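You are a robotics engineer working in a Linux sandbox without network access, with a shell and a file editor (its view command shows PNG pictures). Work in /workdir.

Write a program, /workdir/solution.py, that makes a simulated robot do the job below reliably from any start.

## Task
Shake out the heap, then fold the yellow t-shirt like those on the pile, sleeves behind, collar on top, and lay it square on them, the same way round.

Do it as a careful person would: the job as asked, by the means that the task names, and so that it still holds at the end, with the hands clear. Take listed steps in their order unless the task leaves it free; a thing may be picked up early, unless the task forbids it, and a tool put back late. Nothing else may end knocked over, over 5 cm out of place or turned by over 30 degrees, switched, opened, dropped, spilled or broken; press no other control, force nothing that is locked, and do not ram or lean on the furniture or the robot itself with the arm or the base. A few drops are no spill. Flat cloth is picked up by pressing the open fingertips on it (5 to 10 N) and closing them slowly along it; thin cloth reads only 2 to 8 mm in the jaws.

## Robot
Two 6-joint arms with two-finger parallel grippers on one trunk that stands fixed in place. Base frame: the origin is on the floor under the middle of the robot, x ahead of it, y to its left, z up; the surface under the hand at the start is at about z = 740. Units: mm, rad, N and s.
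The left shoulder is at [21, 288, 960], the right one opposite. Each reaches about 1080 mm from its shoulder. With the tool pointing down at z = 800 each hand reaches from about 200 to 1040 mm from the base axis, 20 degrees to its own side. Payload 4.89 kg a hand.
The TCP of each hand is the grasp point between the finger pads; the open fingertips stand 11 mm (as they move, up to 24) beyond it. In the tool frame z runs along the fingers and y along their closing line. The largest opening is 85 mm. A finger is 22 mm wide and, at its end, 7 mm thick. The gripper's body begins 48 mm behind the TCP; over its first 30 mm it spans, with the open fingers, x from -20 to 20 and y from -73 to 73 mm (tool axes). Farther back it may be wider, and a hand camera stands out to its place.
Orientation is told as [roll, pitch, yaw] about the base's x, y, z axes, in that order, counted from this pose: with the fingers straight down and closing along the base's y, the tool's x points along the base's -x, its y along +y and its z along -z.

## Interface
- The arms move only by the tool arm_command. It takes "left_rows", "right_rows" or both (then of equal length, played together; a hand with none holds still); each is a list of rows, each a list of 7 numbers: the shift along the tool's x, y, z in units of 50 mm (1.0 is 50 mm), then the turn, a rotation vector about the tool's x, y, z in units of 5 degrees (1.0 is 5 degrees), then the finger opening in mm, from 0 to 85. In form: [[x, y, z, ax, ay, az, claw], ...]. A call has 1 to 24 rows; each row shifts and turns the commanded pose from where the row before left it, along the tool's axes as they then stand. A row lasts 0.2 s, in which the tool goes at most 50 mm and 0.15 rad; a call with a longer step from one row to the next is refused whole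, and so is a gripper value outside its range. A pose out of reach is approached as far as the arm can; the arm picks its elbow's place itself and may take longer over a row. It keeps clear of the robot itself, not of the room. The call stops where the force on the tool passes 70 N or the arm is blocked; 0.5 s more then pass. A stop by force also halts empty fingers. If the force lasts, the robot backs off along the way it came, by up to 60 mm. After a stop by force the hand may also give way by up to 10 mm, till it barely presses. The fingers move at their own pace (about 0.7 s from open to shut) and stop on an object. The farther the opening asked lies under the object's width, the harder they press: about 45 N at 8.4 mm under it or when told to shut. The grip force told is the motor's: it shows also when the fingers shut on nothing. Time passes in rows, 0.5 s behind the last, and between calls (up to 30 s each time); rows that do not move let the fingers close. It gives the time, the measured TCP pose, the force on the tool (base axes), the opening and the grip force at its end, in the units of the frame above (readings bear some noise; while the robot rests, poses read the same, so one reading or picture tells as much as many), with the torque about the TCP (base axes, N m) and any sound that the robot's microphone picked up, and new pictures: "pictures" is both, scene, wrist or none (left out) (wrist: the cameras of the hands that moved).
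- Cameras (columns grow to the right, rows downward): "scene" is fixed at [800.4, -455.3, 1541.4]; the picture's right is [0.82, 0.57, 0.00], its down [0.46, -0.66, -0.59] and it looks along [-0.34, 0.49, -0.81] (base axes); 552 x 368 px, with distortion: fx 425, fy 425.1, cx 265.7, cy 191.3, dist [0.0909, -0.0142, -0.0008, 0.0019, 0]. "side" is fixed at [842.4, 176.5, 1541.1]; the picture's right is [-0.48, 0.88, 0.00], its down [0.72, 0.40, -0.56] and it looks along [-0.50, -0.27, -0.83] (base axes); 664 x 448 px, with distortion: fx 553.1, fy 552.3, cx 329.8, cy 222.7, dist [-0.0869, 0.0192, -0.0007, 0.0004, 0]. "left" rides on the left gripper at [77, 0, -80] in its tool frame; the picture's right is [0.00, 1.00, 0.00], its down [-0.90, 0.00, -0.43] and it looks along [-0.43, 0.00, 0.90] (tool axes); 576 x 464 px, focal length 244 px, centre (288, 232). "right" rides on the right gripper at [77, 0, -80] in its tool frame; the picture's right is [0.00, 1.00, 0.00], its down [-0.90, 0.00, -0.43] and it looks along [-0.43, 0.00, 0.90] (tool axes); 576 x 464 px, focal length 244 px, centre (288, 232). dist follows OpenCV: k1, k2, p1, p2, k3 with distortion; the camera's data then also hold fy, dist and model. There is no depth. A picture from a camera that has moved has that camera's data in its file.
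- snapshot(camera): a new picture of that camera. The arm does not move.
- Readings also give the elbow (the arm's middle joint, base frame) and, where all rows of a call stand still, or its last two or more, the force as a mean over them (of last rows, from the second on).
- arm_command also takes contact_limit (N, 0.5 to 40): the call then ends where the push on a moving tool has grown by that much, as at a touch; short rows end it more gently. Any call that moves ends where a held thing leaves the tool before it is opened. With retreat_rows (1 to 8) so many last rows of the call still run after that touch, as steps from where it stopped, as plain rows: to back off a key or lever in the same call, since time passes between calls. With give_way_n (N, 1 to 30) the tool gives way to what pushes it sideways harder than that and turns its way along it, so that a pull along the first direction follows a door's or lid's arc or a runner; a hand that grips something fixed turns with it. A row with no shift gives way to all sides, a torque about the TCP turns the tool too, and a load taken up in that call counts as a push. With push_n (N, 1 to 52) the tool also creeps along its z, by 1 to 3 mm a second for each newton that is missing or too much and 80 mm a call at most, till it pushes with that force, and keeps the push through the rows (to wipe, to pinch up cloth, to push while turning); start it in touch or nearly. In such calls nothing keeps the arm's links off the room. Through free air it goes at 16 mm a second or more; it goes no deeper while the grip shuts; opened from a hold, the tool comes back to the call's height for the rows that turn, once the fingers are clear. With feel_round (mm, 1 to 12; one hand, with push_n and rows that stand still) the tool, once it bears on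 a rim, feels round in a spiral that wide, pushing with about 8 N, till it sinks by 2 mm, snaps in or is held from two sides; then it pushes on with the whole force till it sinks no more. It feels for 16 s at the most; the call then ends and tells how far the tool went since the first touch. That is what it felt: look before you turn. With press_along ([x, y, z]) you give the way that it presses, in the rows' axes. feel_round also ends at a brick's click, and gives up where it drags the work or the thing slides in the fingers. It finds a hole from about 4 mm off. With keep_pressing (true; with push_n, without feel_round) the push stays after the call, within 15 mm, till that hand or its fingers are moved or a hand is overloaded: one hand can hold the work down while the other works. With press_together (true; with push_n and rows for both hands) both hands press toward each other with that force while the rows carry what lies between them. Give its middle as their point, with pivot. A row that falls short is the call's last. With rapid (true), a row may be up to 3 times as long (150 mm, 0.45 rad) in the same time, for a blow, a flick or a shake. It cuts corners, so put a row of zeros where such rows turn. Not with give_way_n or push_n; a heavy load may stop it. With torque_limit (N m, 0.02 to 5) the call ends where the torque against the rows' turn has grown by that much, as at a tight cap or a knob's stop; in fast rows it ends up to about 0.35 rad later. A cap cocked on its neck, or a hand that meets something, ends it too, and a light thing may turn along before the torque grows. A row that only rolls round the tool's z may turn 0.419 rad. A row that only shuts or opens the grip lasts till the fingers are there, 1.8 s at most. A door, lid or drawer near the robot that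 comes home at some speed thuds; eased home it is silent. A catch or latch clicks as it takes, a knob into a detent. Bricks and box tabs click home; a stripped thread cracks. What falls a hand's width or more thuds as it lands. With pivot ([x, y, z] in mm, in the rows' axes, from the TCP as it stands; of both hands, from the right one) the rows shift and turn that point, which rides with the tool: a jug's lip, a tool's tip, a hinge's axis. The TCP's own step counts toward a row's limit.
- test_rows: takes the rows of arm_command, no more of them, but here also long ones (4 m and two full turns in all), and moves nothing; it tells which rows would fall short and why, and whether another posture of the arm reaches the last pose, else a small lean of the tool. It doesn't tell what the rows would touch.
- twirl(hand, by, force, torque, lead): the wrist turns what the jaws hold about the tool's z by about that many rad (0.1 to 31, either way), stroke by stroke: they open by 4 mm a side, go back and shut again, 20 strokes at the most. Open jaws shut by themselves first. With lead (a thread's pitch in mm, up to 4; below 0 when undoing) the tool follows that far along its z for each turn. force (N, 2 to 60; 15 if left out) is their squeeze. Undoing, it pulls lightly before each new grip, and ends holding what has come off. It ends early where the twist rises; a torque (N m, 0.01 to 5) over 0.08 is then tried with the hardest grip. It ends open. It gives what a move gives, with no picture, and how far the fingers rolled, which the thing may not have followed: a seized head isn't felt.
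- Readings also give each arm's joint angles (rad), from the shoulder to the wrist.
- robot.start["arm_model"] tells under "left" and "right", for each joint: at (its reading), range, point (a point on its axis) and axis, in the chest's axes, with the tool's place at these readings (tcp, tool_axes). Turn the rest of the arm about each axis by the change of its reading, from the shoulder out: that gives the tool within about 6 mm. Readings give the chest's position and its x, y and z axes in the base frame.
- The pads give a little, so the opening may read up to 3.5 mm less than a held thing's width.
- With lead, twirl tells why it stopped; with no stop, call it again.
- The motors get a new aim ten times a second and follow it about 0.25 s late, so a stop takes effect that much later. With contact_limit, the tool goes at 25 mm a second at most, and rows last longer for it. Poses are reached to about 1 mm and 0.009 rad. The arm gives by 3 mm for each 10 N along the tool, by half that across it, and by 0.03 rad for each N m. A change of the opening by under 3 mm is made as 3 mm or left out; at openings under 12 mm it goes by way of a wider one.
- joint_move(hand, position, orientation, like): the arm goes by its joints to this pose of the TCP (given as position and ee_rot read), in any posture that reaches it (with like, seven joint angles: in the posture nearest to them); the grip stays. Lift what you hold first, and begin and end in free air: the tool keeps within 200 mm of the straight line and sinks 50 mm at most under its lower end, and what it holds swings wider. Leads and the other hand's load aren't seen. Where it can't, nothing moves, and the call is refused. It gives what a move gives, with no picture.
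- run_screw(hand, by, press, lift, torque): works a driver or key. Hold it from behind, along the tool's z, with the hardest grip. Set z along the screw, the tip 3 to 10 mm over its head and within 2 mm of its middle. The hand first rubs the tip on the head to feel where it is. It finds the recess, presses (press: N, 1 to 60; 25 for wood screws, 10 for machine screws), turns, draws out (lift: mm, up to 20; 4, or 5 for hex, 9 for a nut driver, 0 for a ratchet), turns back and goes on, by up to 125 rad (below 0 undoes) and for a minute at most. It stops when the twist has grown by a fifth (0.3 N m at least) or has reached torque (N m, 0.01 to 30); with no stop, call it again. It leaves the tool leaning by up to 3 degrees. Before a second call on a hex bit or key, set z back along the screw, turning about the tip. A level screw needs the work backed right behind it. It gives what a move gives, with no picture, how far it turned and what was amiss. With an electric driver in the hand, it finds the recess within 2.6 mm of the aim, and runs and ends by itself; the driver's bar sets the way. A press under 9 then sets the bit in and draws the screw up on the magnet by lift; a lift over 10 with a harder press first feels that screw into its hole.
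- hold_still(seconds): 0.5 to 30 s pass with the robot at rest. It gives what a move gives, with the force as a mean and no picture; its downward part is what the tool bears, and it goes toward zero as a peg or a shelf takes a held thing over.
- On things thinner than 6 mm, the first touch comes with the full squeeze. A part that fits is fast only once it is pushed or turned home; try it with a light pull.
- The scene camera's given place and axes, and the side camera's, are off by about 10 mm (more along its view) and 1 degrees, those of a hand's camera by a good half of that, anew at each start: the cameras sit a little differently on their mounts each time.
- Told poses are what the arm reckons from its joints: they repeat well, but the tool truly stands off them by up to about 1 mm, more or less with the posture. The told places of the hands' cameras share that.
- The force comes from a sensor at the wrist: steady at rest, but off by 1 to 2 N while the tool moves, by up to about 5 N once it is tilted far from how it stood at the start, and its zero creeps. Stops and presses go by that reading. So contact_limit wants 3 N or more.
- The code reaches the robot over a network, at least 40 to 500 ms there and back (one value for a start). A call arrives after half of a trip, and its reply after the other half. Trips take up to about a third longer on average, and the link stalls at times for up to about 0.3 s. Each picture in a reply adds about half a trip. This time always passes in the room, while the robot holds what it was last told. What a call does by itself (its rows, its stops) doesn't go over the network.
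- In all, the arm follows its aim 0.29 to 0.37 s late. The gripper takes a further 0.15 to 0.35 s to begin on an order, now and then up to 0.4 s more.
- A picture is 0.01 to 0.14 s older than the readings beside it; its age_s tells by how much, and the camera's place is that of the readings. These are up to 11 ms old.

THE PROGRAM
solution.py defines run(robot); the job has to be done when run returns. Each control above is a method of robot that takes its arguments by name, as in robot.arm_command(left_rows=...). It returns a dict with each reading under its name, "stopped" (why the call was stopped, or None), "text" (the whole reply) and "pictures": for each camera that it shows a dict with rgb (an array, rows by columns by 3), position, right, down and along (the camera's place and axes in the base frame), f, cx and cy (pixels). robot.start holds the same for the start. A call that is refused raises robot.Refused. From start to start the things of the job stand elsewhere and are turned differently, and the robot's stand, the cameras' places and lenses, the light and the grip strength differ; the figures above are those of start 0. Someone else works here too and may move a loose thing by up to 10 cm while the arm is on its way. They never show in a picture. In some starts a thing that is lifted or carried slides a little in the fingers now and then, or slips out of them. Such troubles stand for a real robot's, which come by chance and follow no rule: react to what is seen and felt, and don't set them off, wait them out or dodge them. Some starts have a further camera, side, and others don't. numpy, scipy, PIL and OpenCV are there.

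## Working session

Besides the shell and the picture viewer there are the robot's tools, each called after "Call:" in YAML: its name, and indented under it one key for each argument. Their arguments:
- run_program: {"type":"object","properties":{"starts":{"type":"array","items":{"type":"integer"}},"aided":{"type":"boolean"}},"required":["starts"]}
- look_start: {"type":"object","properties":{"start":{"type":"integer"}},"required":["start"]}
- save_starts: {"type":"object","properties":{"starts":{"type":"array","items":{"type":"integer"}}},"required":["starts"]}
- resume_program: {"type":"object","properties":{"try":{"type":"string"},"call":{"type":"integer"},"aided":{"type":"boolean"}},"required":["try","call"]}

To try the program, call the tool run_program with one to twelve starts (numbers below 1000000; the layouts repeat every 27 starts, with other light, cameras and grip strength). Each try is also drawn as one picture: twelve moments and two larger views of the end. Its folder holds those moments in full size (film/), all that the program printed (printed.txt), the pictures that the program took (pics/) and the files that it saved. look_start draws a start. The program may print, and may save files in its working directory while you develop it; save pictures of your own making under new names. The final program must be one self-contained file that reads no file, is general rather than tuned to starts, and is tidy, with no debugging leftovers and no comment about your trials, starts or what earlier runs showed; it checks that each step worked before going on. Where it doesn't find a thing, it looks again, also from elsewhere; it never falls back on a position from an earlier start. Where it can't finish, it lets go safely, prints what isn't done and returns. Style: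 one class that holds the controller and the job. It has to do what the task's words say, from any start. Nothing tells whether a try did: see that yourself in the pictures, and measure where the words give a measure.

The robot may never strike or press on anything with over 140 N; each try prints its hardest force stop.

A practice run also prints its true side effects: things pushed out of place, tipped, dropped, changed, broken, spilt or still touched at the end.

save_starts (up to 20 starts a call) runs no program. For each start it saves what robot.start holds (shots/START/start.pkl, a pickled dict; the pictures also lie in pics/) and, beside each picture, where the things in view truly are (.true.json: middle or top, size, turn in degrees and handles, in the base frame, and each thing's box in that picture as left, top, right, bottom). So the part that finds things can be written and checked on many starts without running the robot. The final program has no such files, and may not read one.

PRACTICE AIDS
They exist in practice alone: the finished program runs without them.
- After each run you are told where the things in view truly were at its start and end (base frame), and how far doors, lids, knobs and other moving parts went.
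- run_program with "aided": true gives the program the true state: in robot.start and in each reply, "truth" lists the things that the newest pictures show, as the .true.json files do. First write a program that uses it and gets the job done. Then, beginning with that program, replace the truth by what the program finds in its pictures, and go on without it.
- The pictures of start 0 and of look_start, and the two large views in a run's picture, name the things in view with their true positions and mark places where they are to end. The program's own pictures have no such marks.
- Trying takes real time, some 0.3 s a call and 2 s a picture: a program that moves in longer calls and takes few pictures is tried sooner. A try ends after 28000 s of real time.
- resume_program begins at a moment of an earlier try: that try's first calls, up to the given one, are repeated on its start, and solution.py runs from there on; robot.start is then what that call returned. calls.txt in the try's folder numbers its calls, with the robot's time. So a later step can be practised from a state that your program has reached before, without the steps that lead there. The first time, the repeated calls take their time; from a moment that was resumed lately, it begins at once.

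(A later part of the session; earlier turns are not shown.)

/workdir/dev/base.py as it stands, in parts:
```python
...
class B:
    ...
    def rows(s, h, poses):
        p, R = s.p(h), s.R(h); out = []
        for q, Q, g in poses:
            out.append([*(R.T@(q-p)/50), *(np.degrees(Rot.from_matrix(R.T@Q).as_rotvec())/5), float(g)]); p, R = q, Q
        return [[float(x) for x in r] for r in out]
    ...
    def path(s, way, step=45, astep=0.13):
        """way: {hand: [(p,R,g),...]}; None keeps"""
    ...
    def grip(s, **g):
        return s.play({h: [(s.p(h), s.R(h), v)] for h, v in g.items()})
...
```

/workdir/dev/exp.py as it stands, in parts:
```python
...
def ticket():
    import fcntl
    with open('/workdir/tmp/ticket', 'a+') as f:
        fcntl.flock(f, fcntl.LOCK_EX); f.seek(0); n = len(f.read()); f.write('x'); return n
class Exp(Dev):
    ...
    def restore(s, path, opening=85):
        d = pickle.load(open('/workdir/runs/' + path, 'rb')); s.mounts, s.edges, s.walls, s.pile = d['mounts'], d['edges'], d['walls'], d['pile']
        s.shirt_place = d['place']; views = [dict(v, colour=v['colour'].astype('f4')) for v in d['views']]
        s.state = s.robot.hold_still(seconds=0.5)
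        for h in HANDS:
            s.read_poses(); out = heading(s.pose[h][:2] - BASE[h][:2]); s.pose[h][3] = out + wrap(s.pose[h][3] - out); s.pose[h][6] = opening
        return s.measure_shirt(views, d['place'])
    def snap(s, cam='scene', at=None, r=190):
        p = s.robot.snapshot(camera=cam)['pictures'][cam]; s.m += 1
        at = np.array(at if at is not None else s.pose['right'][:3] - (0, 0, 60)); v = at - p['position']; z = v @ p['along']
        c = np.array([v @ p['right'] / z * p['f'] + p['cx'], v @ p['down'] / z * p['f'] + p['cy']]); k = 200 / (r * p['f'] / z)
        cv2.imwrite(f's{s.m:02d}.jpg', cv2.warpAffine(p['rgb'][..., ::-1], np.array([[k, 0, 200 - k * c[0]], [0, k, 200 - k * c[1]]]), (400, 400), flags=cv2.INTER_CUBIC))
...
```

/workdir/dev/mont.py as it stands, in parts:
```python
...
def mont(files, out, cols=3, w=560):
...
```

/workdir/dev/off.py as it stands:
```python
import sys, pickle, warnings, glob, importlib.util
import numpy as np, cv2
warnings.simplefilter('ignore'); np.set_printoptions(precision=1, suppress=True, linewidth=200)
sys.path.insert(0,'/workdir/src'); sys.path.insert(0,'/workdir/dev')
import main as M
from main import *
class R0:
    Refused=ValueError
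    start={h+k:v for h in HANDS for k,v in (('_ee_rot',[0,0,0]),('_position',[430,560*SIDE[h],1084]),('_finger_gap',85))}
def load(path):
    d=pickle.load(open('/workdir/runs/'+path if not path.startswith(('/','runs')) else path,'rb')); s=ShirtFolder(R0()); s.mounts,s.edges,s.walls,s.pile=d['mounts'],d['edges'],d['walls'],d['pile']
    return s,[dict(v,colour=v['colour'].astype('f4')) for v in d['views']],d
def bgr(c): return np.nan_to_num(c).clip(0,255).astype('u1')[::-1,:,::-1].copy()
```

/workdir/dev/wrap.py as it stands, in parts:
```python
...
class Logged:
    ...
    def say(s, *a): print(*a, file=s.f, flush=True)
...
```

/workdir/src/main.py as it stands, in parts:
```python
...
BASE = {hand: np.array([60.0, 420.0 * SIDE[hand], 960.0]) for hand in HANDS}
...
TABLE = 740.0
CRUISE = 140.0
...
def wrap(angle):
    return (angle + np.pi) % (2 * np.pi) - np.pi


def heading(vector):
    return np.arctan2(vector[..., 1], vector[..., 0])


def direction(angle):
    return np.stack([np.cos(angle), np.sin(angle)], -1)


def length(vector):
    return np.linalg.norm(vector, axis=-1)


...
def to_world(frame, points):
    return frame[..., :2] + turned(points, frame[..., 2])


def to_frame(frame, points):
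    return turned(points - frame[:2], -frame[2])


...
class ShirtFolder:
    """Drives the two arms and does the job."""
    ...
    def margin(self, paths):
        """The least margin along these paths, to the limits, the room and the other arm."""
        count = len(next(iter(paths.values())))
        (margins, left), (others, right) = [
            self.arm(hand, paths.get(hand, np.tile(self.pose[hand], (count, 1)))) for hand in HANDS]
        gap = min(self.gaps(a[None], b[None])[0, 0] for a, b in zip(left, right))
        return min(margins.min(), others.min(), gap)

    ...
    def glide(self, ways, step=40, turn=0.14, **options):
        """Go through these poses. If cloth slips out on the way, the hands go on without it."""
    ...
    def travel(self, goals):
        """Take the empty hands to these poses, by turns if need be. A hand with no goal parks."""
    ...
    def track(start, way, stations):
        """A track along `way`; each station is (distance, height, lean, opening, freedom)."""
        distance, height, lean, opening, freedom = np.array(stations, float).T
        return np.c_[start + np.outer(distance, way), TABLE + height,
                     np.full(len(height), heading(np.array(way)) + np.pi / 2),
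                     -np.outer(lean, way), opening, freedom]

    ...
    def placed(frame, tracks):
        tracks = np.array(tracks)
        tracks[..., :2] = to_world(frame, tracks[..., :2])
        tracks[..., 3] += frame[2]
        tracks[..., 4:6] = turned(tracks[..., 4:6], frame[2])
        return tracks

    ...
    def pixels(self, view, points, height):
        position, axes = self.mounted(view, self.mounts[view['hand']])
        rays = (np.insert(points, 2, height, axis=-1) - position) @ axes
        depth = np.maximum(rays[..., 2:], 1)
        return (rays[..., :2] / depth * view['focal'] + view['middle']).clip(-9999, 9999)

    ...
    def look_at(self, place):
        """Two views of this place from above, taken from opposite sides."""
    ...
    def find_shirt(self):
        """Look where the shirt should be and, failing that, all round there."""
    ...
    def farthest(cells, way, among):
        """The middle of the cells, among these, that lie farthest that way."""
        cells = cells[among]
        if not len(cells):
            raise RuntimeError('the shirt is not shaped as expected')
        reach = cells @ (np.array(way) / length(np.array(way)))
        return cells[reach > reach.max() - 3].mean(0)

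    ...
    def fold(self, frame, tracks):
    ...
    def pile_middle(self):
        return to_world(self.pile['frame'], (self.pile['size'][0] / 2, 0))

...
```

View /workdir/tmp/v.jpg

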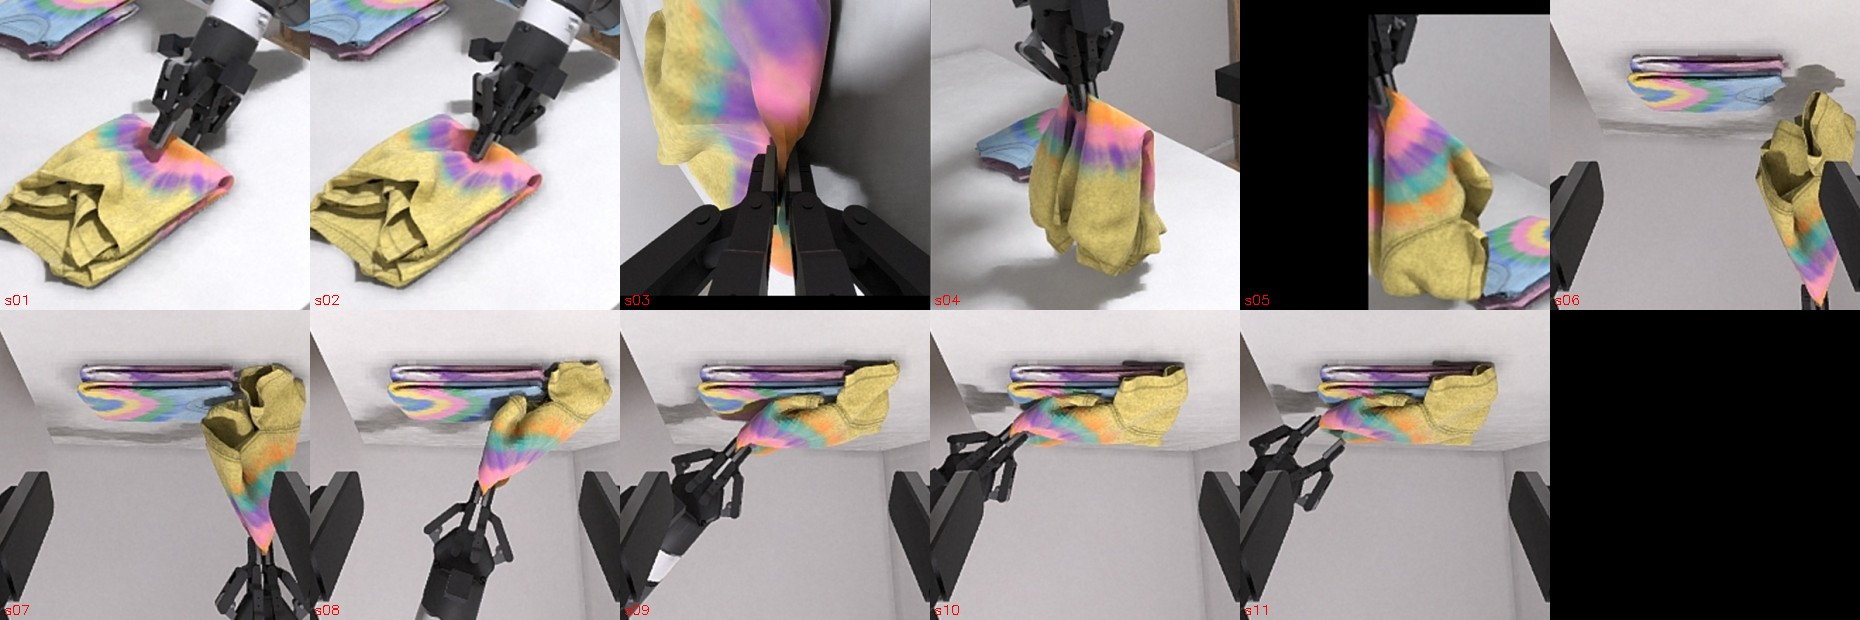

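```bash
cd /workdir; python3 - <<'E'
import sys,json; sys.path.insert(0,'dev')
from off import *
ori={**{k:0 for k in (0,1,3,7,12,13,24,26)},**{k:90 for k in (2,9,18,21)}}
for n in range(27):
    T={}
    for f in glob.glob(f'shots/{n}/pics/*true.json'):
        for t in json.load(open(f))['things']: T[t['name']]=t
    p=[t for k,t in T.items() if 'folded' in k]; h=[t for k,t in T.items() if 'yellow' in k]
    if not p: print(n,'no pile'); continue
    p=p[0]; f=np.r_[p['centre'][:2],np.radians(p['yaw']+90)]
    c=to_world(f,[(-110,92),(110,92),(-110,-92),(110,-92),(0,0)])
    print(n,ori.get(n,45),'pile',f[:2],round(p['yaw']+90),'heap',h and h[0]['centre'][:2],'L',length(c-BASE['left'][:2]).round(),'R',length(c-BASE['right'][:2]).round(), [k for k in T if 'shirt' not in k])
E
```

```text
0 0 pile [ 402. -516.] -15 heap [654.0, -61.0] L [ 859.  995. 1019. 1136.  997.] R [260. 473. 263. 475. 355.] []
1 no pile
2 no pile
3 0 pile [ 563. -549.] -15 heap [786.0, 0.0] L [ 950. 1107. 1095. 1234. 1092.] R [421. 637. 418. 635. 519.] []
4 no pile
5 no pile
6 no pile
7 0 pile [ 473. -422.] 8 heap [691.0, 26.0] L [ 820.  895. 1000. 1062.  938.] R [300. 520. 335. 540. 413.] []
8 45 pile [ 812. -353.] 77 heap [692.0, 108.0] L [1070.  942. 1216. 1105. 1078.] R [638. 714. 819. 880. 755.] []
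9 no pile
10 45 pile [ 918. -401.] 42 heap [705.0, 51.0] L [1092. 1110. 1276. 1292. 1188.] R [ 715.  893.  847. 1002.  858.] []
11 45 pile [ 871. -430.] 49 heap [636.0, 49.0] L [1100. 1078. 1281. 1262. 1175.] R [670. 825. 823. 953. 811.] []
12 0 pile [ 418. -598.] 11 heap [577.0, -72.0] L [ 977. 1012. 1161. 1190. 1079.] R [257. 453. 394. 543. 400.] []
13 0 pile [345. -94.] 5 heap [526.0, 395.0] L [463. 566. 642. 719. 588.] R [441. 576. 290. 471. 433.] []
14 no pile
15 no pile
16 no pile
17 no pile
18 no pile
19 no pile
20 no pile
21 no pile
22 no pile
23 no pile
24 0 pile [ 536. -553.] -5 heap [757.0, -83.0] L [ 949. 1071. 1114. 1220. 1083.] R [376. 596. 418. 623. 494.] []
25 no pile
26 no pile
```

```bash
cd /workdir; python3 - <<'E'
import sys,json; sys.path.insert(0,'dev')
from off import *
LS=pickle.load(open('dev/layouts.pkl','rb'))
for n,L in LS.items():
    f=L['pile']['frame']; f=np.r_[to_world(f,(111,0)),f[2]]
    c=to_world(f,[(-110,92),(110,92),(-110,-92),(110,-92),(0,0)])
    print(n,'pile',f[:2].round(),round(np.degrees(f[2])),'heap',L['heap'].round(),'L',length(c-BASE['left'][:2]).round(),'R',length(c-BASE['right'][:2]).round(), np.c_[np.degrees(heading(L['edges'][:,:2])),L['edges'][:,2]].round().tolist())
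for n in range(27):
    h=[t for f in glob.glob(f'shots/{n}/pics/*true.json') for t in json.load(open(f))['things'] if 'yellow' in t['name']]
    print(n,h and h[0]['centre'][:2],end='; ')
E
cat dev/kin.py | head -70; grep -n "def chain" -A32 dev/base.py
```

```text
0 pile [ 397. -514.] 346 heap [665. -60.] L [ 857.  989. 1018. 1132.  993.] R [253. 467. 261. 471. 350.] [[0.0, 1032.0], [90.0, 88.0], [180.0, -233.0], [-90.0, 2145.0]]
13 pile [341. -93.] 5 heap [530. 400.] L [460. 563. 639. 716. 585.] R [441. 574. 289. 467. 431.] [[0.0, 978.0], [90.0, 538.0], [180.0, -188.0], [-90.0, 872.0]]
16 pile [ 966. -471.] 44 heap [750.  95.] L [1181. 1186. 1365. 1369. 1270.] R [ 765.  925.  912. 1049.  907.] [[45.0, 980.0], [135.0, -313.0], [-135.0, -180.0], [-45.0, 2636.0]]
19 pile [ 961. -511.] 64 heap [810. -85.] L [1254. 1174. 1421. 1351. 1295.] R [ 784.  868.  963. 1032.  905.] [[44.0, 933.0], [134.0, -406.0], [-136.0, -143.0], [-46.0, 2654.0]]
2 pile [991. 325.] 89 heap [560. 485.] L [ 861.  842. 1042. 1026.  936.] R [1052. 1201. 1201. 1334. 1193.] [[0.0, 2610.0], [90.0, 928.0], [180.0, -362.0], [-90.0, -133.0]]
21 pile [941. 301.] 106 heap [510. 440.] L [ 860.  762. 1019.  938.  889.] R [1013. 1105. 1188. 1267. 1138.] [[90.0, 936.0], [180.0, -310.0], [-90.0, -141.0], [-0.0, 2557.0]]
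22 pile [ 881. -419.] 23 heap [645.   5.] L [1051. 1135. 1228. 1301. 1174.] R [685. 895. 768. 959. 821.] [[45.0, 930.0], [135.0, -264.0], [-135.0, -135.0], [-45.0, 2551.0]]
24 pile [ 534. -554.] 356 heap [755. -80.] L [ 950. 1067. 1118. 1219. 1083.] R [372. 592. 420. 623. 493.] [[0.0, 1138.0], [90.0, 88.0], [180.0, -333.0], [-90.0, 2175.0]]
26 pile [ 587. -581.] 15 heap [830. -10.] L [1020. 1074. 1203. 1249. 1131.] R [409. 611. 523. 693. 551.] [[0.0, 1182.0], [90.0, 138.0], [180.0, -383.0], [-90.0, 2200.0]]
6 pile [ 942. -507.] 41 heap [765.  25.] L [1187. 1198. 1371. 1380. 1279.] R [ 744.  906.  889. 1029.  886.] [[45.0, 930.0], [135.0, -315.0], [-135.0, -130.0], [-45.0, 2643.0]]
8 pile [ 811. -360.] 78 heap [685. 110.] L [1078.  946. 1222. 1107. 1083.] R [639. 709. 821. 877. 754.] [[45.0, 928.0], [135.0, -212.0], [-135.0, -138.0], [-45.0, 2445.0]]
9 pile [964. 306.] 97 heap [485. 490.] L [ 860.  799. 1031.  981.  911.] R [1025. 1147. 1190. 1296. 1160.] [[0.0, 2575.0], [90.0, 932.0], [180.0, -262.0], [-90.0, -133.0]]
0 [654.0, -61.0]; 1 [622.0, -39.0]; 2 [561.0, 484.0]; 3 [786.0, 0.0]; 4 [709.0, 17.0]; 5 [646.0, 0.0]; 6 [767.0, 39.0]; 7 [691.0, 26.0]; 8 [692.0, 108.0]; 9 [484.0, 485.0]; 10 [705.0, 51.0]; 11 [636.0, 49.0]; 12 [577.0, -72.0]; 13 [526.0, 395.0]; 14 [716.0, 30.0]; 15 [706.0, 81.0]; 16 [760.0, 108.0]; 17 [775.0, 174.0]; 18 [486.0, 469.0]; 19 [815.0, -88.0]; 20 [760.0, 45.0]; 21 [510.0, 443.0]; 22 [648.0, 6.0]; 23 [673.0, -2.0]; 24 [757.0, -83.0]; 25 [708.0, 105.0]; 26 [811.0, -11.0]; import numpy as np
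UP=np.array([0,0,1.])
TOOL=np.array([[0,0,-290,46],[0,0,-242,48],[0,0,-190,46],[0,0,-140,44],[0,0,-100,44],[0,35,-60,30],[0,-35,-60,30],[0,0,-25,32],[0,0,8,24],[77,0,-85,28],[-48,0,-100,26]],float)
def skeleton(h,p,R):
    sg=1 if h=='left' else -1
    base=np.array([60,420*sg,960.]); z=R[...,2]; W=p-242*z; d=W-base
    a=np.arctan2(d[:,1],d[:,0])+sg*np.arcsin(np.minimum(134/np.hypot(d[:,0],d[:,1]),1))
    e=np.stack([np.cos(a),np.sin(a),0*a],1); ax=np.cross(UP,e)
    n=np.cross(z,ax); n/=np.linalg.norm(n,axis=1)[:,None]
    w1=W-100*n; r=((w1-base)*e).sum(1); hz=w1[:,2]-960; D=np.hypot(r,hz)
    el=np.arctan2(hz,r)+np.arccos(np.clip((425**2+D*D-392**2)/(2*425*D),-1,1))
    E=base+425*(np.cos(el)[:,None]*e+np.sin(el)[:,None]*UP); o=sg*ax
    F=w1+127*o; E2=E+7*o
    q7=np.arctan2((R[...,1]*n).sum(1),-(R[...,0]*n).sum(1))
    S=[p+R@t[:3] for t in TOOL]+[w1,w1-45*n,w1+63*o,F,F+35*o]+[F+(E2-F)*t for t in (.2,.4,.6,.8,1)]
    rad=np.r_[TOOL[:,3],48,46,46,50,48,45,45,45,50,60]
    U=[base+138*o+(E-base)*t for t in (0,.2,.4,.6,.8,1)]+[base+0*o,base-100*UP+0*o,base+70*o]
    return dict(D=D,r=r,hz=hz,q7=q7,S=np.stack(S,1),rad=rad,U=np.stack(U,1),urad=np.array([62,55,55,55,55,60,62,70,62]))
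def gap(A,ra,B,rb):
    return (np.linalg.norm(A[:,:,None]-B[:,None],axis=-1)-ra[:,None]-rb).min((1,2))
89:def chain(h, p, R):
90-    sg = 1 if h == 'left' else -1
91-    base = V(60, 420*sg, 960); W = p-242*R[:, 2]; d = (W-base)[:2]; D = np.linalg.norm(d)
92-    a = np.arctan2(d[1], d[0])+sg*np.arcsin(min(134/D, 1))
93-    e = V(np.cos(a), np.sin(a), 0); ax = V(-e[1], e[0], 0)
94-    n = unit(np.cross(R[:, 2], ax)); w1 = W-100*n
95-    reach = np.hypot((w1-base)@e, w1[2]-960)
96-    q7 = np.arctan2(R[:, 1]@n, -R[:, 0]@n)
97-    return reach, q7
98-def lean(h, p, R, lim=795):
99-    base = V(60, 420 if h == 'left' else -420)
100-    a = np.radians(az(p[:2]-base))
101-    for t in range(0, 70, 2):
102-        Q = Rot.from_rotvec(np.radians(t)*V(np.sin(a), -np.cos(a), 0)).as_matrix()@R
103-        if chain(h, p, Q)[0] < lim: return Q
104-    return Q
105-def tilt(R, t, d):
106-    a = np.radians(az(d))
107-    return Rot.from_rotvec(np.radians(t)*V(np.sin(a), -np.cos(a), 0)).as_matrix()@R
108-def at(xy, z, R, g=0):
109-    """TCP that puts the fingertips at xy, height z above the table"""
110-    return P3(xy, 740+z)-R[:, 2]*tip(g)
111-def perp(v): return V(-v[1], v[0])
```

```bash
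cd /workdir; python3 - <<'E'
s=open('dev/exp.py').read()
s=s.replace("""    def snap(s,""","""    def margin(s, paths): return ShirtFolder.margin(s, paths) + getattr(s, 'slack', 0)
    def transfer(s, grip, goal, size, deep, spin_sign=0, th=0.8, w=46, top=42, land=0.7, run=30, flip=True, hand='right', yaw0=None, shots=True):
        z = (w / 2 + 7) * np.sin(th) - 13 * (w / 85) ** 2 * np.cos(th) + 0.5
        first = s.placed(grip, [s.track((0, 0), (1, 0), [(-8, CRUISE, -th, w, 0), (-8, z, -th, w, 0), (deep, z, -th, w, 0)])])[0]
        first[:, 3] = yaw0 if yaw0 is not None else wrap(grip[2] + np.pi / 2)
        s.travel({hand: first[0]}); s.glide({hand: first[1:2]}); s.glide({hand: first[2:3]}, 10)
        s.glide({hand: [np.r_[first[2, :2], TABLE + 13, first[2, 3:6], 0]]})
        held = deep - 5
        st = [(-size - run, top + size - held + 35, 0, 0, 1), (-size - run, top + size - held - 15, 0, 0, 1), (-size / 2 - 30, top + (size - held) * 0.5, land / 2, 0, 1), (-held - 40, top + 40, land, 0, 1), (-held, top + 16, land, 0, 1),
              (-held, top + 24, land, 40, 1), (5, top + 26, land, 40, 1), (15, top + 120, land / 2, 40, 1)]
        on = s.placed(goal, [s.track((0, 0), (-1, 0), st)])[0]; spin = wrap(goal[2] + np.pi * flip - grip[2])
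        if spin_sign and np.sign(spin) != spin_sign: spin += spin_sign * 2 * np.pi
        on[:, 3] = first[0, 3] + spin
        a = np.r_[to_world(grip, (deep + 10, 0)), TABLE + 100, first[0, 3], 0.4 * direction(grip[2]), 0]; b = np.r_[to_world(grip, (deep + 20, 0)), on[0, 2], first[0, 3], 0, 0, 0]
        s.glide({hand: [a[:7], b[:7]]}, 35)
        if shots: s.snap()
        s.glide({hand: [on[0, :7]]}, 45)
        if shots: s.snap()
        s.glide({hand: on[1:5, :7]}, 30)
        if shots: s.snap()
        s.glide({hand: on[5:6, :7]}); s.glide({hand: on[6:, :7]}, 25)
    def final(s, place=None):
        place = s.pile_middle() if place is None else place
        views = s.look_at(place); s.robot.say('TRUTH', s.robot.last)
        for v in views:
            c = s.pixels(v, place[None], 790)[0]; s.m += 1; k = 2.0
            cv2.imwrite(f's{s.m:02d}.jpg', cv2.warpAffine(np.nan_to_num(v['colour']).clip(0, 255).astype('u1')[..., ::-1], np.array([[k, 0, 200 - k * c[0]], [0, k, 200 - k * c[1]]]), (400, 400), flags=cv2.INTER_CUBIC))
    def snap(s,""")
open('dev/exp.py','w').write(s)
E
cat > dev/x2.py <<'E'
def run(robot):
    warnings.simplefilter('ignore'); r = Logged(robot); n = ticket(); s = Exp(r); r.say('variant', n); s.slack = 40
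    try:
        shape = s.restore('010_start350/v09.pkl'); fold = np.array([663, -143.2, np.radians(3.6)]); P = s.pile['frame']
        sub = lambda f, x, y, a: np.r_[to_world(f, (x, y)), f[2] + a]
        if n == 0: s.transfer(fold, P, 220, 62, -1)
        if n == 1: s.transfer(sub(fold, 105, -90, np.pi / 2), sub(P, 105, 92, -np.pi / 2), 182, 55, yaw0=fold[2])
        if n == 2: s.transfer(sub(fold, 110, -90, np.pi / 2), sub(P, 105, 92, -np.pi / 2), 182, 30, yaw0=fold[2])
        s.final()
    except Exception: r.say(traceback.format_exc()); print(traceback.format_exc()[-600:])
    r.say('END real', round(time.time() - r.t0))
E
cat src/main.py dev/wrap.py dev/exp.py dev/x2.py > solution.py; : > tmp/ticket
```

```text
(no output)
```

Call:
resume_program:
  try: "010_start350"
  call: 122
  aided: true

```text
start 350: the program ran to its end; ended at 260 s after 19 calls; force stops 0; side effects: none; picture: runs/014_start350/film.png
truly, at the start (base frame, mm): yellow tie-dyed t-shirt middle [811.0, -11.0, 774.0], its own corners (two of the hem, then the upper outer ends) [[887.0, -36.0, 742.0], [817.0, -18.0, 741.0], [805.0, 98.0, 741.0], [830.0, -103.0, 741.0]], the middle of its top edge [740.0, 45.0, 748.0], 20% lying open; folded blue t-shirt middle [587.0, -581.0, 771.0], turned -76.0 degrees; folded pink t-shirt middle [594.0, -573.0, 750.0], turned -77.0 degrees
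truly, at the end (base frame, mm): yellow tie-dyed t-shirt middle [605.0, -574.0, 800.0], its own corners (two of the hem, then the upper outer ends) [[639.0, -523.0, 791.0], [683.0, -615.0, 784.0], [615.0, -573.0, 812.0], [626.0, -544.0, 807.0]], the middle of its top edge [705.0, -584.0, 790.0], 26% lying open; folded blue t-shirt middle [587.0, -581.0, 771.0], turned -76.0 degrees; folded pink t-shirt middle [594.0, -573.0, 750.0], turned -77.0 degrees
```

Call:
resume_program:
  try: "010_start350"
  call: 122
  aided: true

```text
start 350: the program ran to its end; ended at 257 s after 19 calls; force stops 0; side effects: none; picture: runs/015_start350/film.png
truly, at the start (base frame, mm): yellow tie-dyed t-shirt middle [811.0, -11.0, 774.0], its own corners (two of the hem, then the upper outer ends) [[887.0, -36.0, 742.0], [817.0, -18.0, 741.0], [805.0, 98.0, 741.0], [830.0, -103.0, 741.0]], the middle of its top edge [740.0, 45.0, 748.0], 20% lying open; folded blue t-shirt middle [587.0, -581.0, 771.0], turned -76.0 degrees; folded pink t-shirt middle [594.0, -573.0, 750.0], turned -77.0 degrees
truly, at the end (base frame, mm): yellow tie-dyed t-shirt middle [582.0, -579.0, 802.0], its own corners (two of the hem, then the upper outer ends) [[642.0, -527.0, 789.0], [677.0, -574.0, 792.0], [612.0, -597.0, 789.0], [573.0, -562.0, 806.0]], the middle of its top edge [677.0, -578.0, 808.0], 23% lying open; folded blue t-shirt middle [587.0, -581.0, 771.0], turned -76.0 degrees; folded pink t-shirt middle [594.0, -573.0, 750.0], turned -77.0 degrees
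```

```bash
cd /workdir; cat > dev/last.sh <<'E'
#!/bin/bash
# montage of the last n runs, one row each
cd /workdir; rm -f tmp/v.jpg; python3 - "$@" <<'P'
import sys,glob,cv2,numpy as np; sys.path.insert(0,'dev'); from mont import mont
n=int(sys.argv[1]); cols=int(sys.argv[2]); w=int(sys.argv[3]); rows=[]
for d in sorted(glob.glob('runs/0*'))[-n:]:
    f=sorted(glob.glob(d+'/s[0-9]*.jpg'))+sorted(glob.glob(d+'/v[0-9]*.jpg')); print(d,[l[:330] for l in open(d+'/log.txt') if l.startswith(('TRUTH','END','Runtime','variant'))])
    if f: mont(f,'tmp/r.jpg',cols,w); rows.append(cv2.imread('tmp/r.jpg'))
W=max(r.shape[1] for r in rows); cv2.imwrite('tmp/v.jpg',np.vstack([np.pad(r,((0,4),(0,W-r.shape[1]),(0,0))) for r in rows]))
P
E
dev/last.sh 2 6 310
```

```text
runs/014_start350 ['variant 0\n', "TRUTH {'name': 'yellow tie-dyed t-shirt', 'centre': [605.0, -574.0, 800.0], 'corners': [[505.0, -496.0, 799.0], [532.0, -681.0, 821.0], [721.0, -633.0, 791.0], [691.0, -489.0, 795.0]], 'top_z': 833.0, 'own_corners': [[639.0, -523.0, 791.0], [683.0, -615.0, 784.0], [615.0, -573.0, 812.0], [626.0, -544.0, 807.0]], 'lies_open': 0.2", 'END real 146\n']
runs/015_start350 ['variant 1\n', "TRUTH {'name': 'yellow tie-dyed t-shirt', 'centre': [582.0, -579.0, 802.0], 'corners': [[463.0, -528.0, 815.0], [514.0, -659.0, 797.0], [687.0, -659.0, 809.0], [672.0, -505.0, 799.0]], 'top_z': 840.0, 'own_corners': [[642.0, -527.0, 789.0], [677.0, -574.0, 792.0], [612.0, -597.0, 789.0], [573.0, -562.0, 806.0]], 'lies_open': 0.2", 'END real 194\n']
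```

View /workdir/tmp/v.jpg

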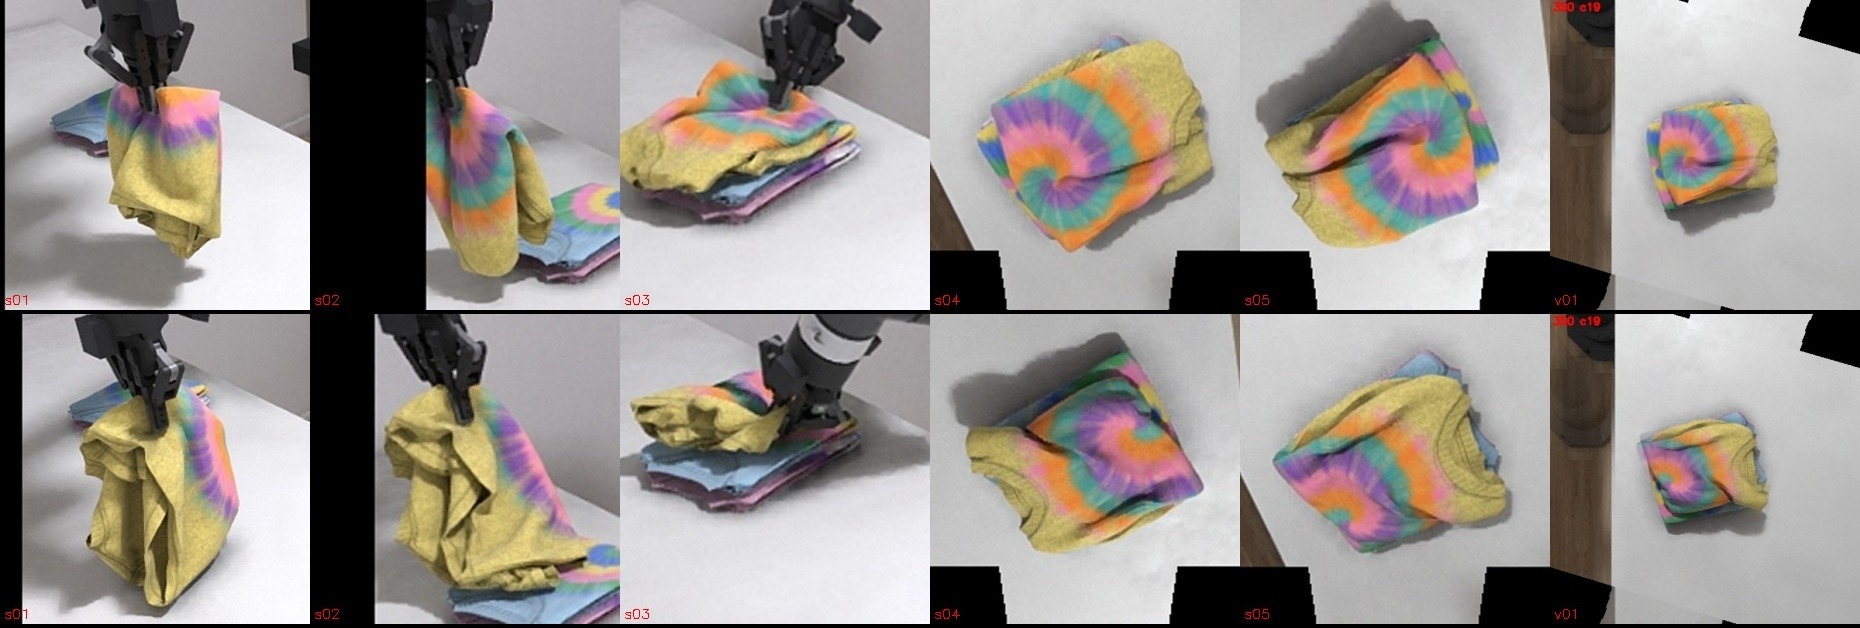

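```bash
cd /workdir; python3 - <<'E'
s=open('dev/exp.py').read()
s=s.replace("yaw0=None, shots=True):","yaw0=None, shots=True, flap=0):")
s=s.replace("""        s.glide({hand: on[1:5, :7]}, 30)
""","""        if flap:
            s.glide({hand: on[1:4, :7]}, 30); p = s.pose[hand].copy(); q = p.copy(); q[2] += flap; q[:2] += 12 * direction(goal[2])
            s.glide({hand: [q, p] * 4}, 140, 0.42, rapid=True); s.glide({hand: on[4:5, :7]}, 30)
        else: s.glide({hand: on[1:5, :7]}, 30)
""")
s=s.replace("""    def final(s,""","""    def drag(s, grip, to, deep=40, th=0.8, w=46, hand='right'):
        z = (w / 2 + 7) * np.sin(th) - 13 * (w / 85) ** 2 * np.cos(th) + 0.5
        t = s.placed(grip, [s.track((0, 0), (1, 0), [(-8, CRUISE, -th, w, 0), (-8, z, -th, w, 0), (deep, z, -th, w, 0), (deep, 13, -th, 0, 0), (deep - to, 14, -th, 0, 0), (deep - to, 20, -th, 40, 0), (-to - 10, 22, -th, 40, 0), (-to - 10, CRUISE, -th / 2, 40, 0)])])[0]
        t[:, 3] = wrap(grip[2] + np.pi / 2); s.travel({hand: t[0]}); s.glide({hand: t[1:2]}); s.glide({hand: t[2:3]}, 10); s.glide({hand: t[3:4]}); s.glide({hand: t[4:5]}); s.glide({hand: t[5:6]}); s.glide({hand: t[6:]})
    def spread(s, at, yaw, z, wide, hand='right', first=True):
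        p = np.r_[at, z + 60, yaw, 0, 0, 8]
        s.travel({hand: p}) if first else s.glide({hand: [p]})
        p[2] = z; s.glide({hand: [p]}); p[6] = wide; s.glide({hand: [p]}); p[2] = z + 60; s.glide({hand: [p]})
    def final(s,""")
open('dev/exp.py','w').write(s)
E
cat > dev/x2.py <<'E'
def run(robot):
    warnings.simplefilter('ignore'); r = Logged(robot); n = ticket(); s = Exp(r); r.say('variant', n); s.slack = 40
    try:
        shape = s.restore('010_start350/v09.pkl'); fold = np.array([663, -143.2, np.radians(3.6)]); P = s.pile['frame']
        sub = lambda f, x, y, a: np.r_[to_world(f, (x, y)), f[2] + a]
        if n == 0:
            s.drag(fold, 210); shape = s.find_shirt(); c = to_frame(fold, shape['cells']); far = s.farthest(c, (1, 0), abs(c[:, 1]) < 12)[0]; r.say('far', far)
            s.transfer(sub(fold, far + 5, 0, np.pi), sub(P, 200, 0, np.pi), 200, 66, -1, land=0.3, run=15, yaw0=fold[2] + np.pi / 2)
        if n == 1:
            s.transfer(fold, P, 220, 62, -1, shots=False); s.final()
            for a in (110, 170): s.spread(to_world(P, (a + 10, -5)), P[2], 794, 60, first=a == 110)
        if n == 2: s.transfer(fold, P, 220, 66, -1, flap=70)
        s.final()
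    except Exception: r.say(traceback.format_exc()); print(traceback.format_exc()[-600:])
    r.say('END real', round(time.time() - r.t0))
E
cat src/main.py dev/wrap.py dev/exp.py dev/x2.py > solution.py; : > tmp/ticket
```

```text
(no output)
```

Call:
resume_program:
  try: "010_start350"
  call: 122

```text
start 350: the program ran to its end; ended at 240 s after 7 calls; force stops 0; side effects: tee is still touched; picture: runs/016_start350/film.png
truly, at the start (base frame, mm): yellow tie-dyed t-shirt middle [811.0, -11.0, 774.0], its own corners (two of the hem, then the upper outer ends) [[887.0, -36.0, 742.0], [817.0, -18.0, 741.0], [805.0, 98.0, 741.0], [830.0, -103.0, 741.0]], the middle of its top edge [740.0, 45.0, 748.0], 20% lying open; folded blue t-shirt middle [587.0, -581.0, 771.0], turned -76.0 degrees; folded pink t-shirt middle [594.0, -573.0, 750.0], turned -77.0 degrees
truly, at the end (base frame, mm): yellow tie-dyed t-shirt middle [562.0, -147.0, 754.0], its own corners (two of the hem, then the upper outer ends) [[650.0, -185.0, 761.0], [648.0, -75.0, 756.0], [567.0, -145.0, 747.0], [573.0, -167.0, 758.0]], the middle of its top edge [676.0, -137.0, 742.0], 28% lying open; left rail board middle [737.0, -55.0, 487.0], turned -90.0 degrees; folded pink t-shirt middle [594.0, -573.0, 750.0], turned -77.0 degrees; folded blue t-shirt middle [587.0, -581.0, 771.0], turned -76.0 degrees
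^
  File "solution.py", line 1182, in drag
    t[:, 3] = wrap(grip[2] + np.pi / 2); s.travel({hand: t[0]}); s.glide({hand: t[1:2]}); s.glide({hand: t[2:3]}, 10); s.glide({hand: t[3:4]}); s.glide({hand: t[4:5]}); s.glide({hand: t[5:6]}); s.glide({hand: t[6:]})
                                                                                                                                                                                                  ~~~~~~~^^^^^^^^^^^^^^^
  File "solution.py", line 250, in glide
    raise RuntimeError('the way is not clear')
RuntimeError: the way is not clear
```

Call:
resume_program:
  try: "010_start350"
  call: 122
  aided: true

```text
start 350: the program ran to its end; ended at 280 s after 30 calls; force stops 0; side effects: none; picture: runs/017_start350/film.png
truly, at the start (base frame, mm): yellow tie-dyed t-shirt middle [811.0, -11.0, 774.0], its own corners (two of the hem, then the upper outer ends) [[887.0, -36.0, 742.0], [817.0, -18.0, 741.0], [805.0, 98.0, 741.0], [830.0, -103.0, 741.0]], the middle of its top edge [740.0, 45.0, 748.0], 20% lying open; folded blue t-shirt middle [587.0, -581.0, 771.0], turned -76.0 degrees; folded pink t-shirt middle [594.0, -573.0, 750.0], turned -77.0 degrees
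truly, at the end (base frame, mm): yellow tie-dyed t-shirt middle [608.0, -569.0, 797.0], its own corners (two of the hem, then the upper outer ends) [[666.0, -493.0, 785.0], [678.0, -634.0, 787.0], [623.0, -561.0, 801.0], [631.0, -522.0, 800.0]], the middle of its top edge [704.0, -551.0, 768.0], 29% lying open; folded blue t-shirt middle [587.0, -581.0, 771.0], turned -76.0 degrees; folded pink t-shirt middle [594.0, -573.0, 750.0], turned -77.0 degrees
```

Call:
resume_program:
  try: "010_start350"
  call: 122
  aided: true

```text
start 350: the program ran to its end; ended at 263 s after 21 calls; force stops 0; side effects: none; picture: runs/018_start350/film.png
truly, at the start (base frame, mm): yellow tie-dyed t-shirt middle [811.0, -11.0, 774.0], its own corners (two of the hem, then the upper outer ends) [[887.0, -36.0, 742.0], [817.0, -18.0, 741.0], [805.0, 98.0, 741.0], [830.0, -103.0, 741.0]], the middle of its top edge [740.0, 45.0, 748.0], 20% lying open; folded blue t-shirt middle [587.0, -581.0, 771.0], turned -76.0 degrees; folded pink t-shirt middle [594.0, -573.0, 750.0], turned -77.0 degrees
truly, at the end (base frame, mm): yellow tie-dyed t-shirt middle [632.0, -569.0, 799.0], its own corners (two of the hem, then the upper outer ends) [[659.0, -517.0, 800.0], [708.0, -652.0, 779.0], [667.0, -558.0, 802.0], [664.0, -520.0, 802.0]], the middle of its top edge [710.0, -556.0, 761.0], 28% lying open; folded blue t-shirt middle [586.0, -581.0, 771.0], turned -76.0 degrees; folded pink t-shirt middle [594.0, -573.0, 750.0], turned -77.0 degrees
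```

```bash
cd /workdir; dev/last.sh 3 7 270
```

```text
runs/016_start350 ['variant 0\n', 'RuntimeError: the way is not clear\n', 'END real 42\n']
runs/017_start350 ['variant 1\n', "TRUTH {'name': 'yellow tie-dyed t-shirt', 'centre': [609.0, -571.0, 799.0], 'corners': [[511.0, -496.0, 795.0], [536.0, -676.0, 819.0], [725.0, -640.0, 777.0], [667.0, -471.0, 789.0]], 'top_z': 842.0, 'own_corners': [[666.0, -495.0, 786.0], [678.0, -633.0, 787.0], [624.0, -565.0, 806.0], [632.0, -526.0, 801.0]], 'lies_open': 0.2", "TRUTH {'name': 'yellow tie-dyed t-shirt', 'centre': [608.0, -569.0, 797.0], 'corners': [[508.0, -495.0, 789.0], [529.0, -677.0, 817.0], [725.0, -643.0, 774.0], [707.0, -487.0, 802.0]], 'top_z': 833.0, 'own_corners': [[666.0, -493.0, 785.0], [678.0, -634.0, 787.0], [623.0, -561.0, 801.0], [631.0, -522.0, 800.0]], 'lies_open': 0.2", 'END real 213\n']
runs/018_start350 ['variant 2\n', "TRUTH {'name': 'yellow tie-dyed t-shirt', 'centre': [632.0, -569.0, 799.0], 'corners': [[531.0, -496.0, 798.0], [550.0, -672.0, 799.0], [757.0, -603.0, 803.0], [728.0, -496.0, 779.0]], 'top_z': 830.0, 'own_corners': [[659.0, -517.0, 800.0], [708.0, -652.0, 779.0], [667.0, -558.0, 802.0], [664.0, -520.0, 802.0]], 'lies_open': 0.2", 'END real 175\n']
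```

View /workdir/tmp/v.jpg

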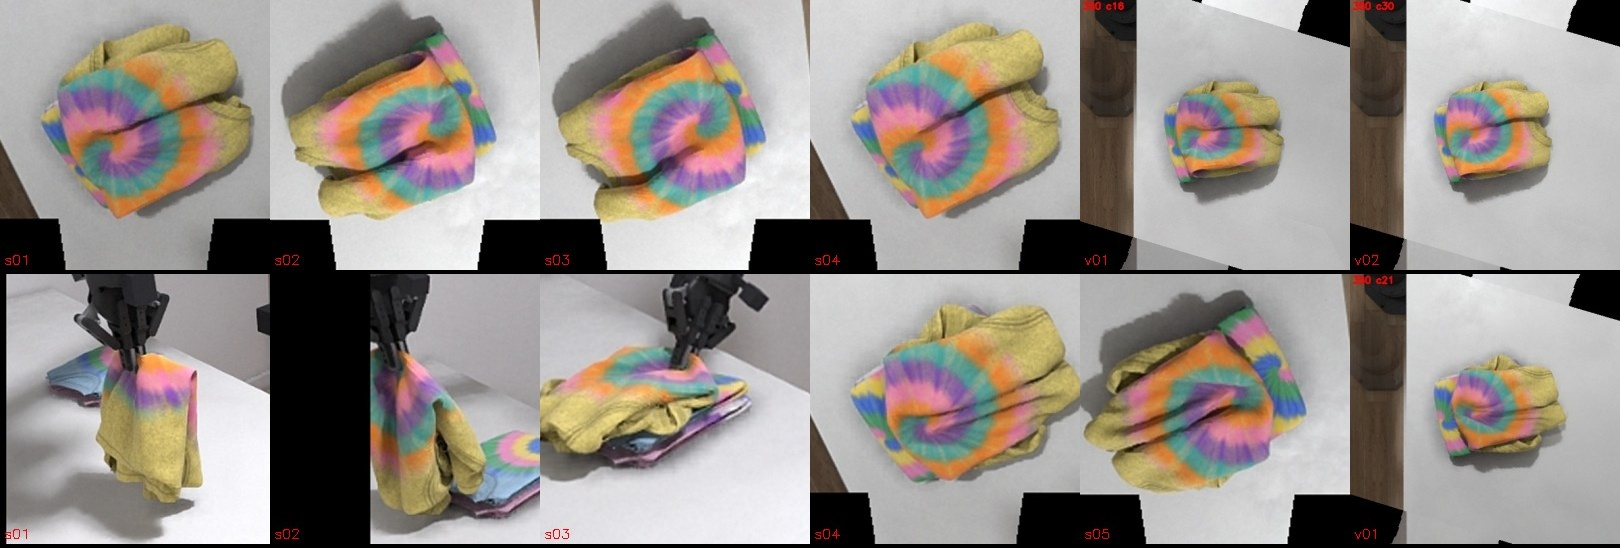

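```bash
cd /workdir; python3 - <<'E'
s=open('dev/exp.py').read()
s=s.replace("""    def final(s,""","""    def scoop(s, grip, deep, th=0.8, w=46, hand='right', yaw0=None):
        z = (w / 2 + 7) * np.sin(th) - 13 * (w / 85) ** 2 * np.cos(th) + 0.5
        t = s.placed(grip, [s.track((0, 0), (1, 0), [(-8, CRUISE, -th, w, 0), (-8, z, -th, w, 0), (deep, z, -th, w, 0), (deep, 13, -th, 0, 0)])])[0]
        t[:, 3] = yaw0 if yaw0 is not None else wrap(grip[2] + np.pi / 2); s.travel({hand: t[0]}); s.glide({hand: t[1:2]}); s.glide({hand: t[2:3]}, 10); s.glide({hand: t[3:4]})
        s.off = t[0, 3] - grip[2]
    def P(s, f, z, th, w=0): return np.r_[f[:2], TABLE + z, f[2] + s.off, th * direction(f[2]), w]
    def final(s,""")
open('dev/exp.py','w').write(s)
E
cat > dev/x2.py <<'E'
def run(robot):
    warnings.simplefilter('ignore'); r = Logged(robot); n = ticket(); s = Exp(r); r.say('variant', n); s.slack = 100
    try:
        shape = s.restore('010_start350/v09.pkl'); fold = np.array([663, -143.2, np.radians(3.6)]); P = s.pile['frame']
        sub = lambda f, x, y, a: np.r_[to_world(f, (x, y)), f[2] + a]
        G = lambda *p, step=30: s.glide({'right': list(p)}, step)
        if n == 0:
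            s.drag(fold, 190); s.shirt_place = to_world(fold, (-80, 0)); shape = s.find_shirt(); c = to_frame(fold, shape['cells']); far = s.farthest(c, (1, 0), abs(c[:, 1]) < 12)[0]; r.say('far', far)
            s.transfer(sub(fold, far + 5, 0, np.pi), sub(P, 200, 0, np.pi), 200, 66, -1, land=0.3, run=15, yaw0=fold[2] + np.pi / 2)
        if n == 1:
            g = sub(fold, 100, -90, np.pi / 2); s.scoop(g, 62, yaw0=fold[2]); e = sub(P, 100, -92, np.pi / 2)
            G(s.P(sub(e, 57 + 290, 0, 0), 25, 0.9), s.P(sub(e, 57 + 220, 0, 0), 85, 1.1)); s.snap()
            G(s.P(sub(e, 57 + 130, 0, 0), 85, 1.1)); s.snap()
            G(s.P(sub(e, 57 + 40, 0, 0), 70, 1.1), s.P(sub(e, 57, 0, 0), 56, 1.1)); s.snap()
            G(s.P(sub(e, 57, 0, 0), 66, 1.1, 36)); G(s.P(sub(e, -10, 0, 0), 70, 1.1, 36), s.P(sub(e, -20, 0, 0), 160, 0.6, 36))
        if n == 2:
            s.scoop(fold, 62)
            G(s.P(sub(P, 330, 250, 0.5), 30, 0.8), s.P(sub(P, 330, 120, 0.5), 80, 0.9)); s.snap()
            G(s.P(sub(P, 300, -10, 0.45), 95, 0.9), s.P(sub(P, 250, -70, 0.3), 95, 0.9)); s.snap()
            G(s.P(sub(P, 180, -70, 0), 90, 0.9), s.P(sub(P, 110, -25, -0.1), 75, 0.8), s.P(sub(P, 57, 0, 0), 56, 0.8)); s.snap()
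            G(s.P(sub(P, 57, 0, 0), 64, 0.8, 36)); G(s.P(sub(P, 5, 0, 0), 66, 0.7, 36), s.P(sub(P, -10, 0, 0), 160, 0.4, 36))
        s.final()
    except Exception: r.say(traceback.format_exc()); print(traceback.format_exc()[-300:])
    r.say('END real', round(time.time() - r.t0))
E
cat src/main.py dev/wrap.py dev/exp.py dev/x2.py > solution.py; : > tmp/ticket
```

```text
(no output)
```

Call:
resume_program:
  try: "010_start350"
  call: 122
  aided: true

```text
start 350: the program ran to its end; ended at 253 s after 15 calls; force stops 0; side effects: none; picture: runs/019_start350/film.png
truly, at the start (base frame, mm): yellow tie-dyed t-shirt middle [811.0, -11.0, 774.0], its own corners (two of the hem, then the upper outer ends) [[887.0, -36.0, 742.0], [817.0, -18.0, 741.0], [805.0, 98.0, 741.0], [830.0, -103.0, 741.0]], the middle of its top edge [740.0, 45.0, 748.0], 20% lying open; folded blue t-shirt middle [587.0, -581.0, 771.0], turned -76.0 degrees; folded pink t-shirt middle [594.0, -573.0, 750.0], turned -77.0 degrees
truly, at the end (base frame, mm): yellow tie-dyed t-shirt middle [580.0, -146.0, 754.0], its own corners (two of the hem, then the upper outer ends) [[667.0, -184.0, 762.0], [666.0, -74.0, 756.0], [584.0, -143.0, 747.0], [590.0, -165.0, 758.0]], the middle of its top edge [694.0, -136.0, 742.0], 28% lying open; left rail board middle [737.0, -55.0, 487.0], turned -90.0 degrees
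^^^^^^^^^^^^^^^^
               rapid=True)
               ^^^^^^^^^^^
  File "solution.py", line 253, in glide
    if self.command(part, **options):
       ~~~~~~~~~~~~^^^^^^^^^^^^^^^^^
  File "solution.py", line 230, in command
    raise RuntimeError(stopped)
RuntimeError: a pose was out of reach
```

Call:
resume_program:
  try: "010_start350"
  call: 122
  aided: true

```text
start 350: the program ran to its end; ended at 257 s after 19 calls; force stops 0; side effects: none; picture: runs/020_start350/film.png
truly, at the start (base frame, mm): yellow tie-dyed t-shirt middle [811.0, -11.0, 774.0], its own corners (two of the hem, then the upper outer ends) [[887.0, -36.0, 742.0], [817.0, -18.0, 741.0], [805.0, 98.0, 741.0], [830.0, -103.0, 741.0]], the middle of its top edge [740.0, 45.0, 748.0], 20% lying open; folded blue t-shirt middle [587.0, -581.0, 771.0], turned -76.0 degrees; folded pink t-shirt middle [594.0, -573.0, 750.0], turned -77.0 degrees
truly, at the end (base frame, mm): yellow tie-dyed t-shirt middle [567.0, -566.0, 796.0], its own corners (two of the hem, then the upper outer ends) [[653.0, -589.0, 799.0], [644.0, -482.0, 795.0], [575.0, -563.0, 791.0], [579.0, -588.0, 804.0]], the middle of its top edge [639.0, -520.0, 783.0], 25% lying open; folded blue t-shirt middle [589.0, -593.0, 771.0], turned -75.0 degrees; folded pink t-shirt middle [596.0, -582.0, 750.0], turned -76.0 degrees
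```

Call:
resume_program:
  try: "010_start350"
  call: 122
  aided: true

```text
start 350: the program ran to its end; ended at 258 s after 19 calls; force stops 0; side effects: none; picture: runs/021_start350/film.png
truly, at the start (base frame, mm): yellow tie-dyed t-shirt middle [811.0, -11.0, 774.0], its own corners (two of the hem, then the upper outer ends) [[887.0, -36.0, 742.0], [817.0, -18.0, 741.0], [805.0, 98.0, 741.0], [830.0, -103.0, 741.0]], the middle of its top edge [740.0, 45.0, 748.0], 20% lying open; folded blue t-shirt middle [587.0, -581.0, 771.0], turned -76.0 degrees; folded pink t-shirt middle [594.0, -573.0, 750.0], turned -77.0 degrees
truly, at the end (base frame, mm): yellow tie-dyed t-shirt middle [610.0, -596.0, 796.0], its own corners (two of the hem, then the upper outer ends) [[695.0, -640.0, 797.0], [689.0, -526.0, 794.0], [618.0, -593.0, 788.0], [621.0, -617.0, 799.0]], the middle of its top edge [713.0, -590.0, 761.0], 27% lying open; folded blue t-shirt middle [586.0, -581.0, 771.0], turned -76.0 degrees; folded pink t-shirt middle [594.0, -573.0, 750.0], turned -77.0 degrees
```

```bash
cd /workdir; dev/last.sh 3 7 270
```

```text
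runs/019_start350 ['variant 0\n', 'RuntimeError: a pose was out of reach\n', 'END real 60\n']
runs/020_start350 ['variant 1\n', "TRUTH {'name': 'yellow tie-dyed t-shirt', 'centre': [567.0, -566.0, 796.0], 'corners': [[459.0, -495.0, 781.0], [507.0, -681.0, 787.0], [658.0, -617.0, 787.0], [649.0, -454.0, 770.0]], 'top_z': 844.0, 'own_corners': [[653.0, -589.0, 799.0], [644.0, -482.0, 795.0], [575.0, -563.0, 791.0], [579.0, -588.0, 804.0]], 'lies_open': 0.2", 'END real 145\n']
runs/021_start350 ['variant 2\n', "TRUTH {'name': 'yellow tie-dyed t-shirt', 'centre': [610.0, -596.0, 796.0], 'corners': [[534.0, -527.0, 797.0], [517.0, -691.0, 793.0], [730.0, -657.0, 764.0], [716.0, -500.0, 784.0]], 'top_z': 841.0, 'own_corners': [[695.0, -640.0, 797.0], [689.0, -526.0, 794.0], [618.0, -593.0, 788.0], [621.0, -617.0, 799.0]], 'lies_open': 0.2", 'END real 140\n']
```

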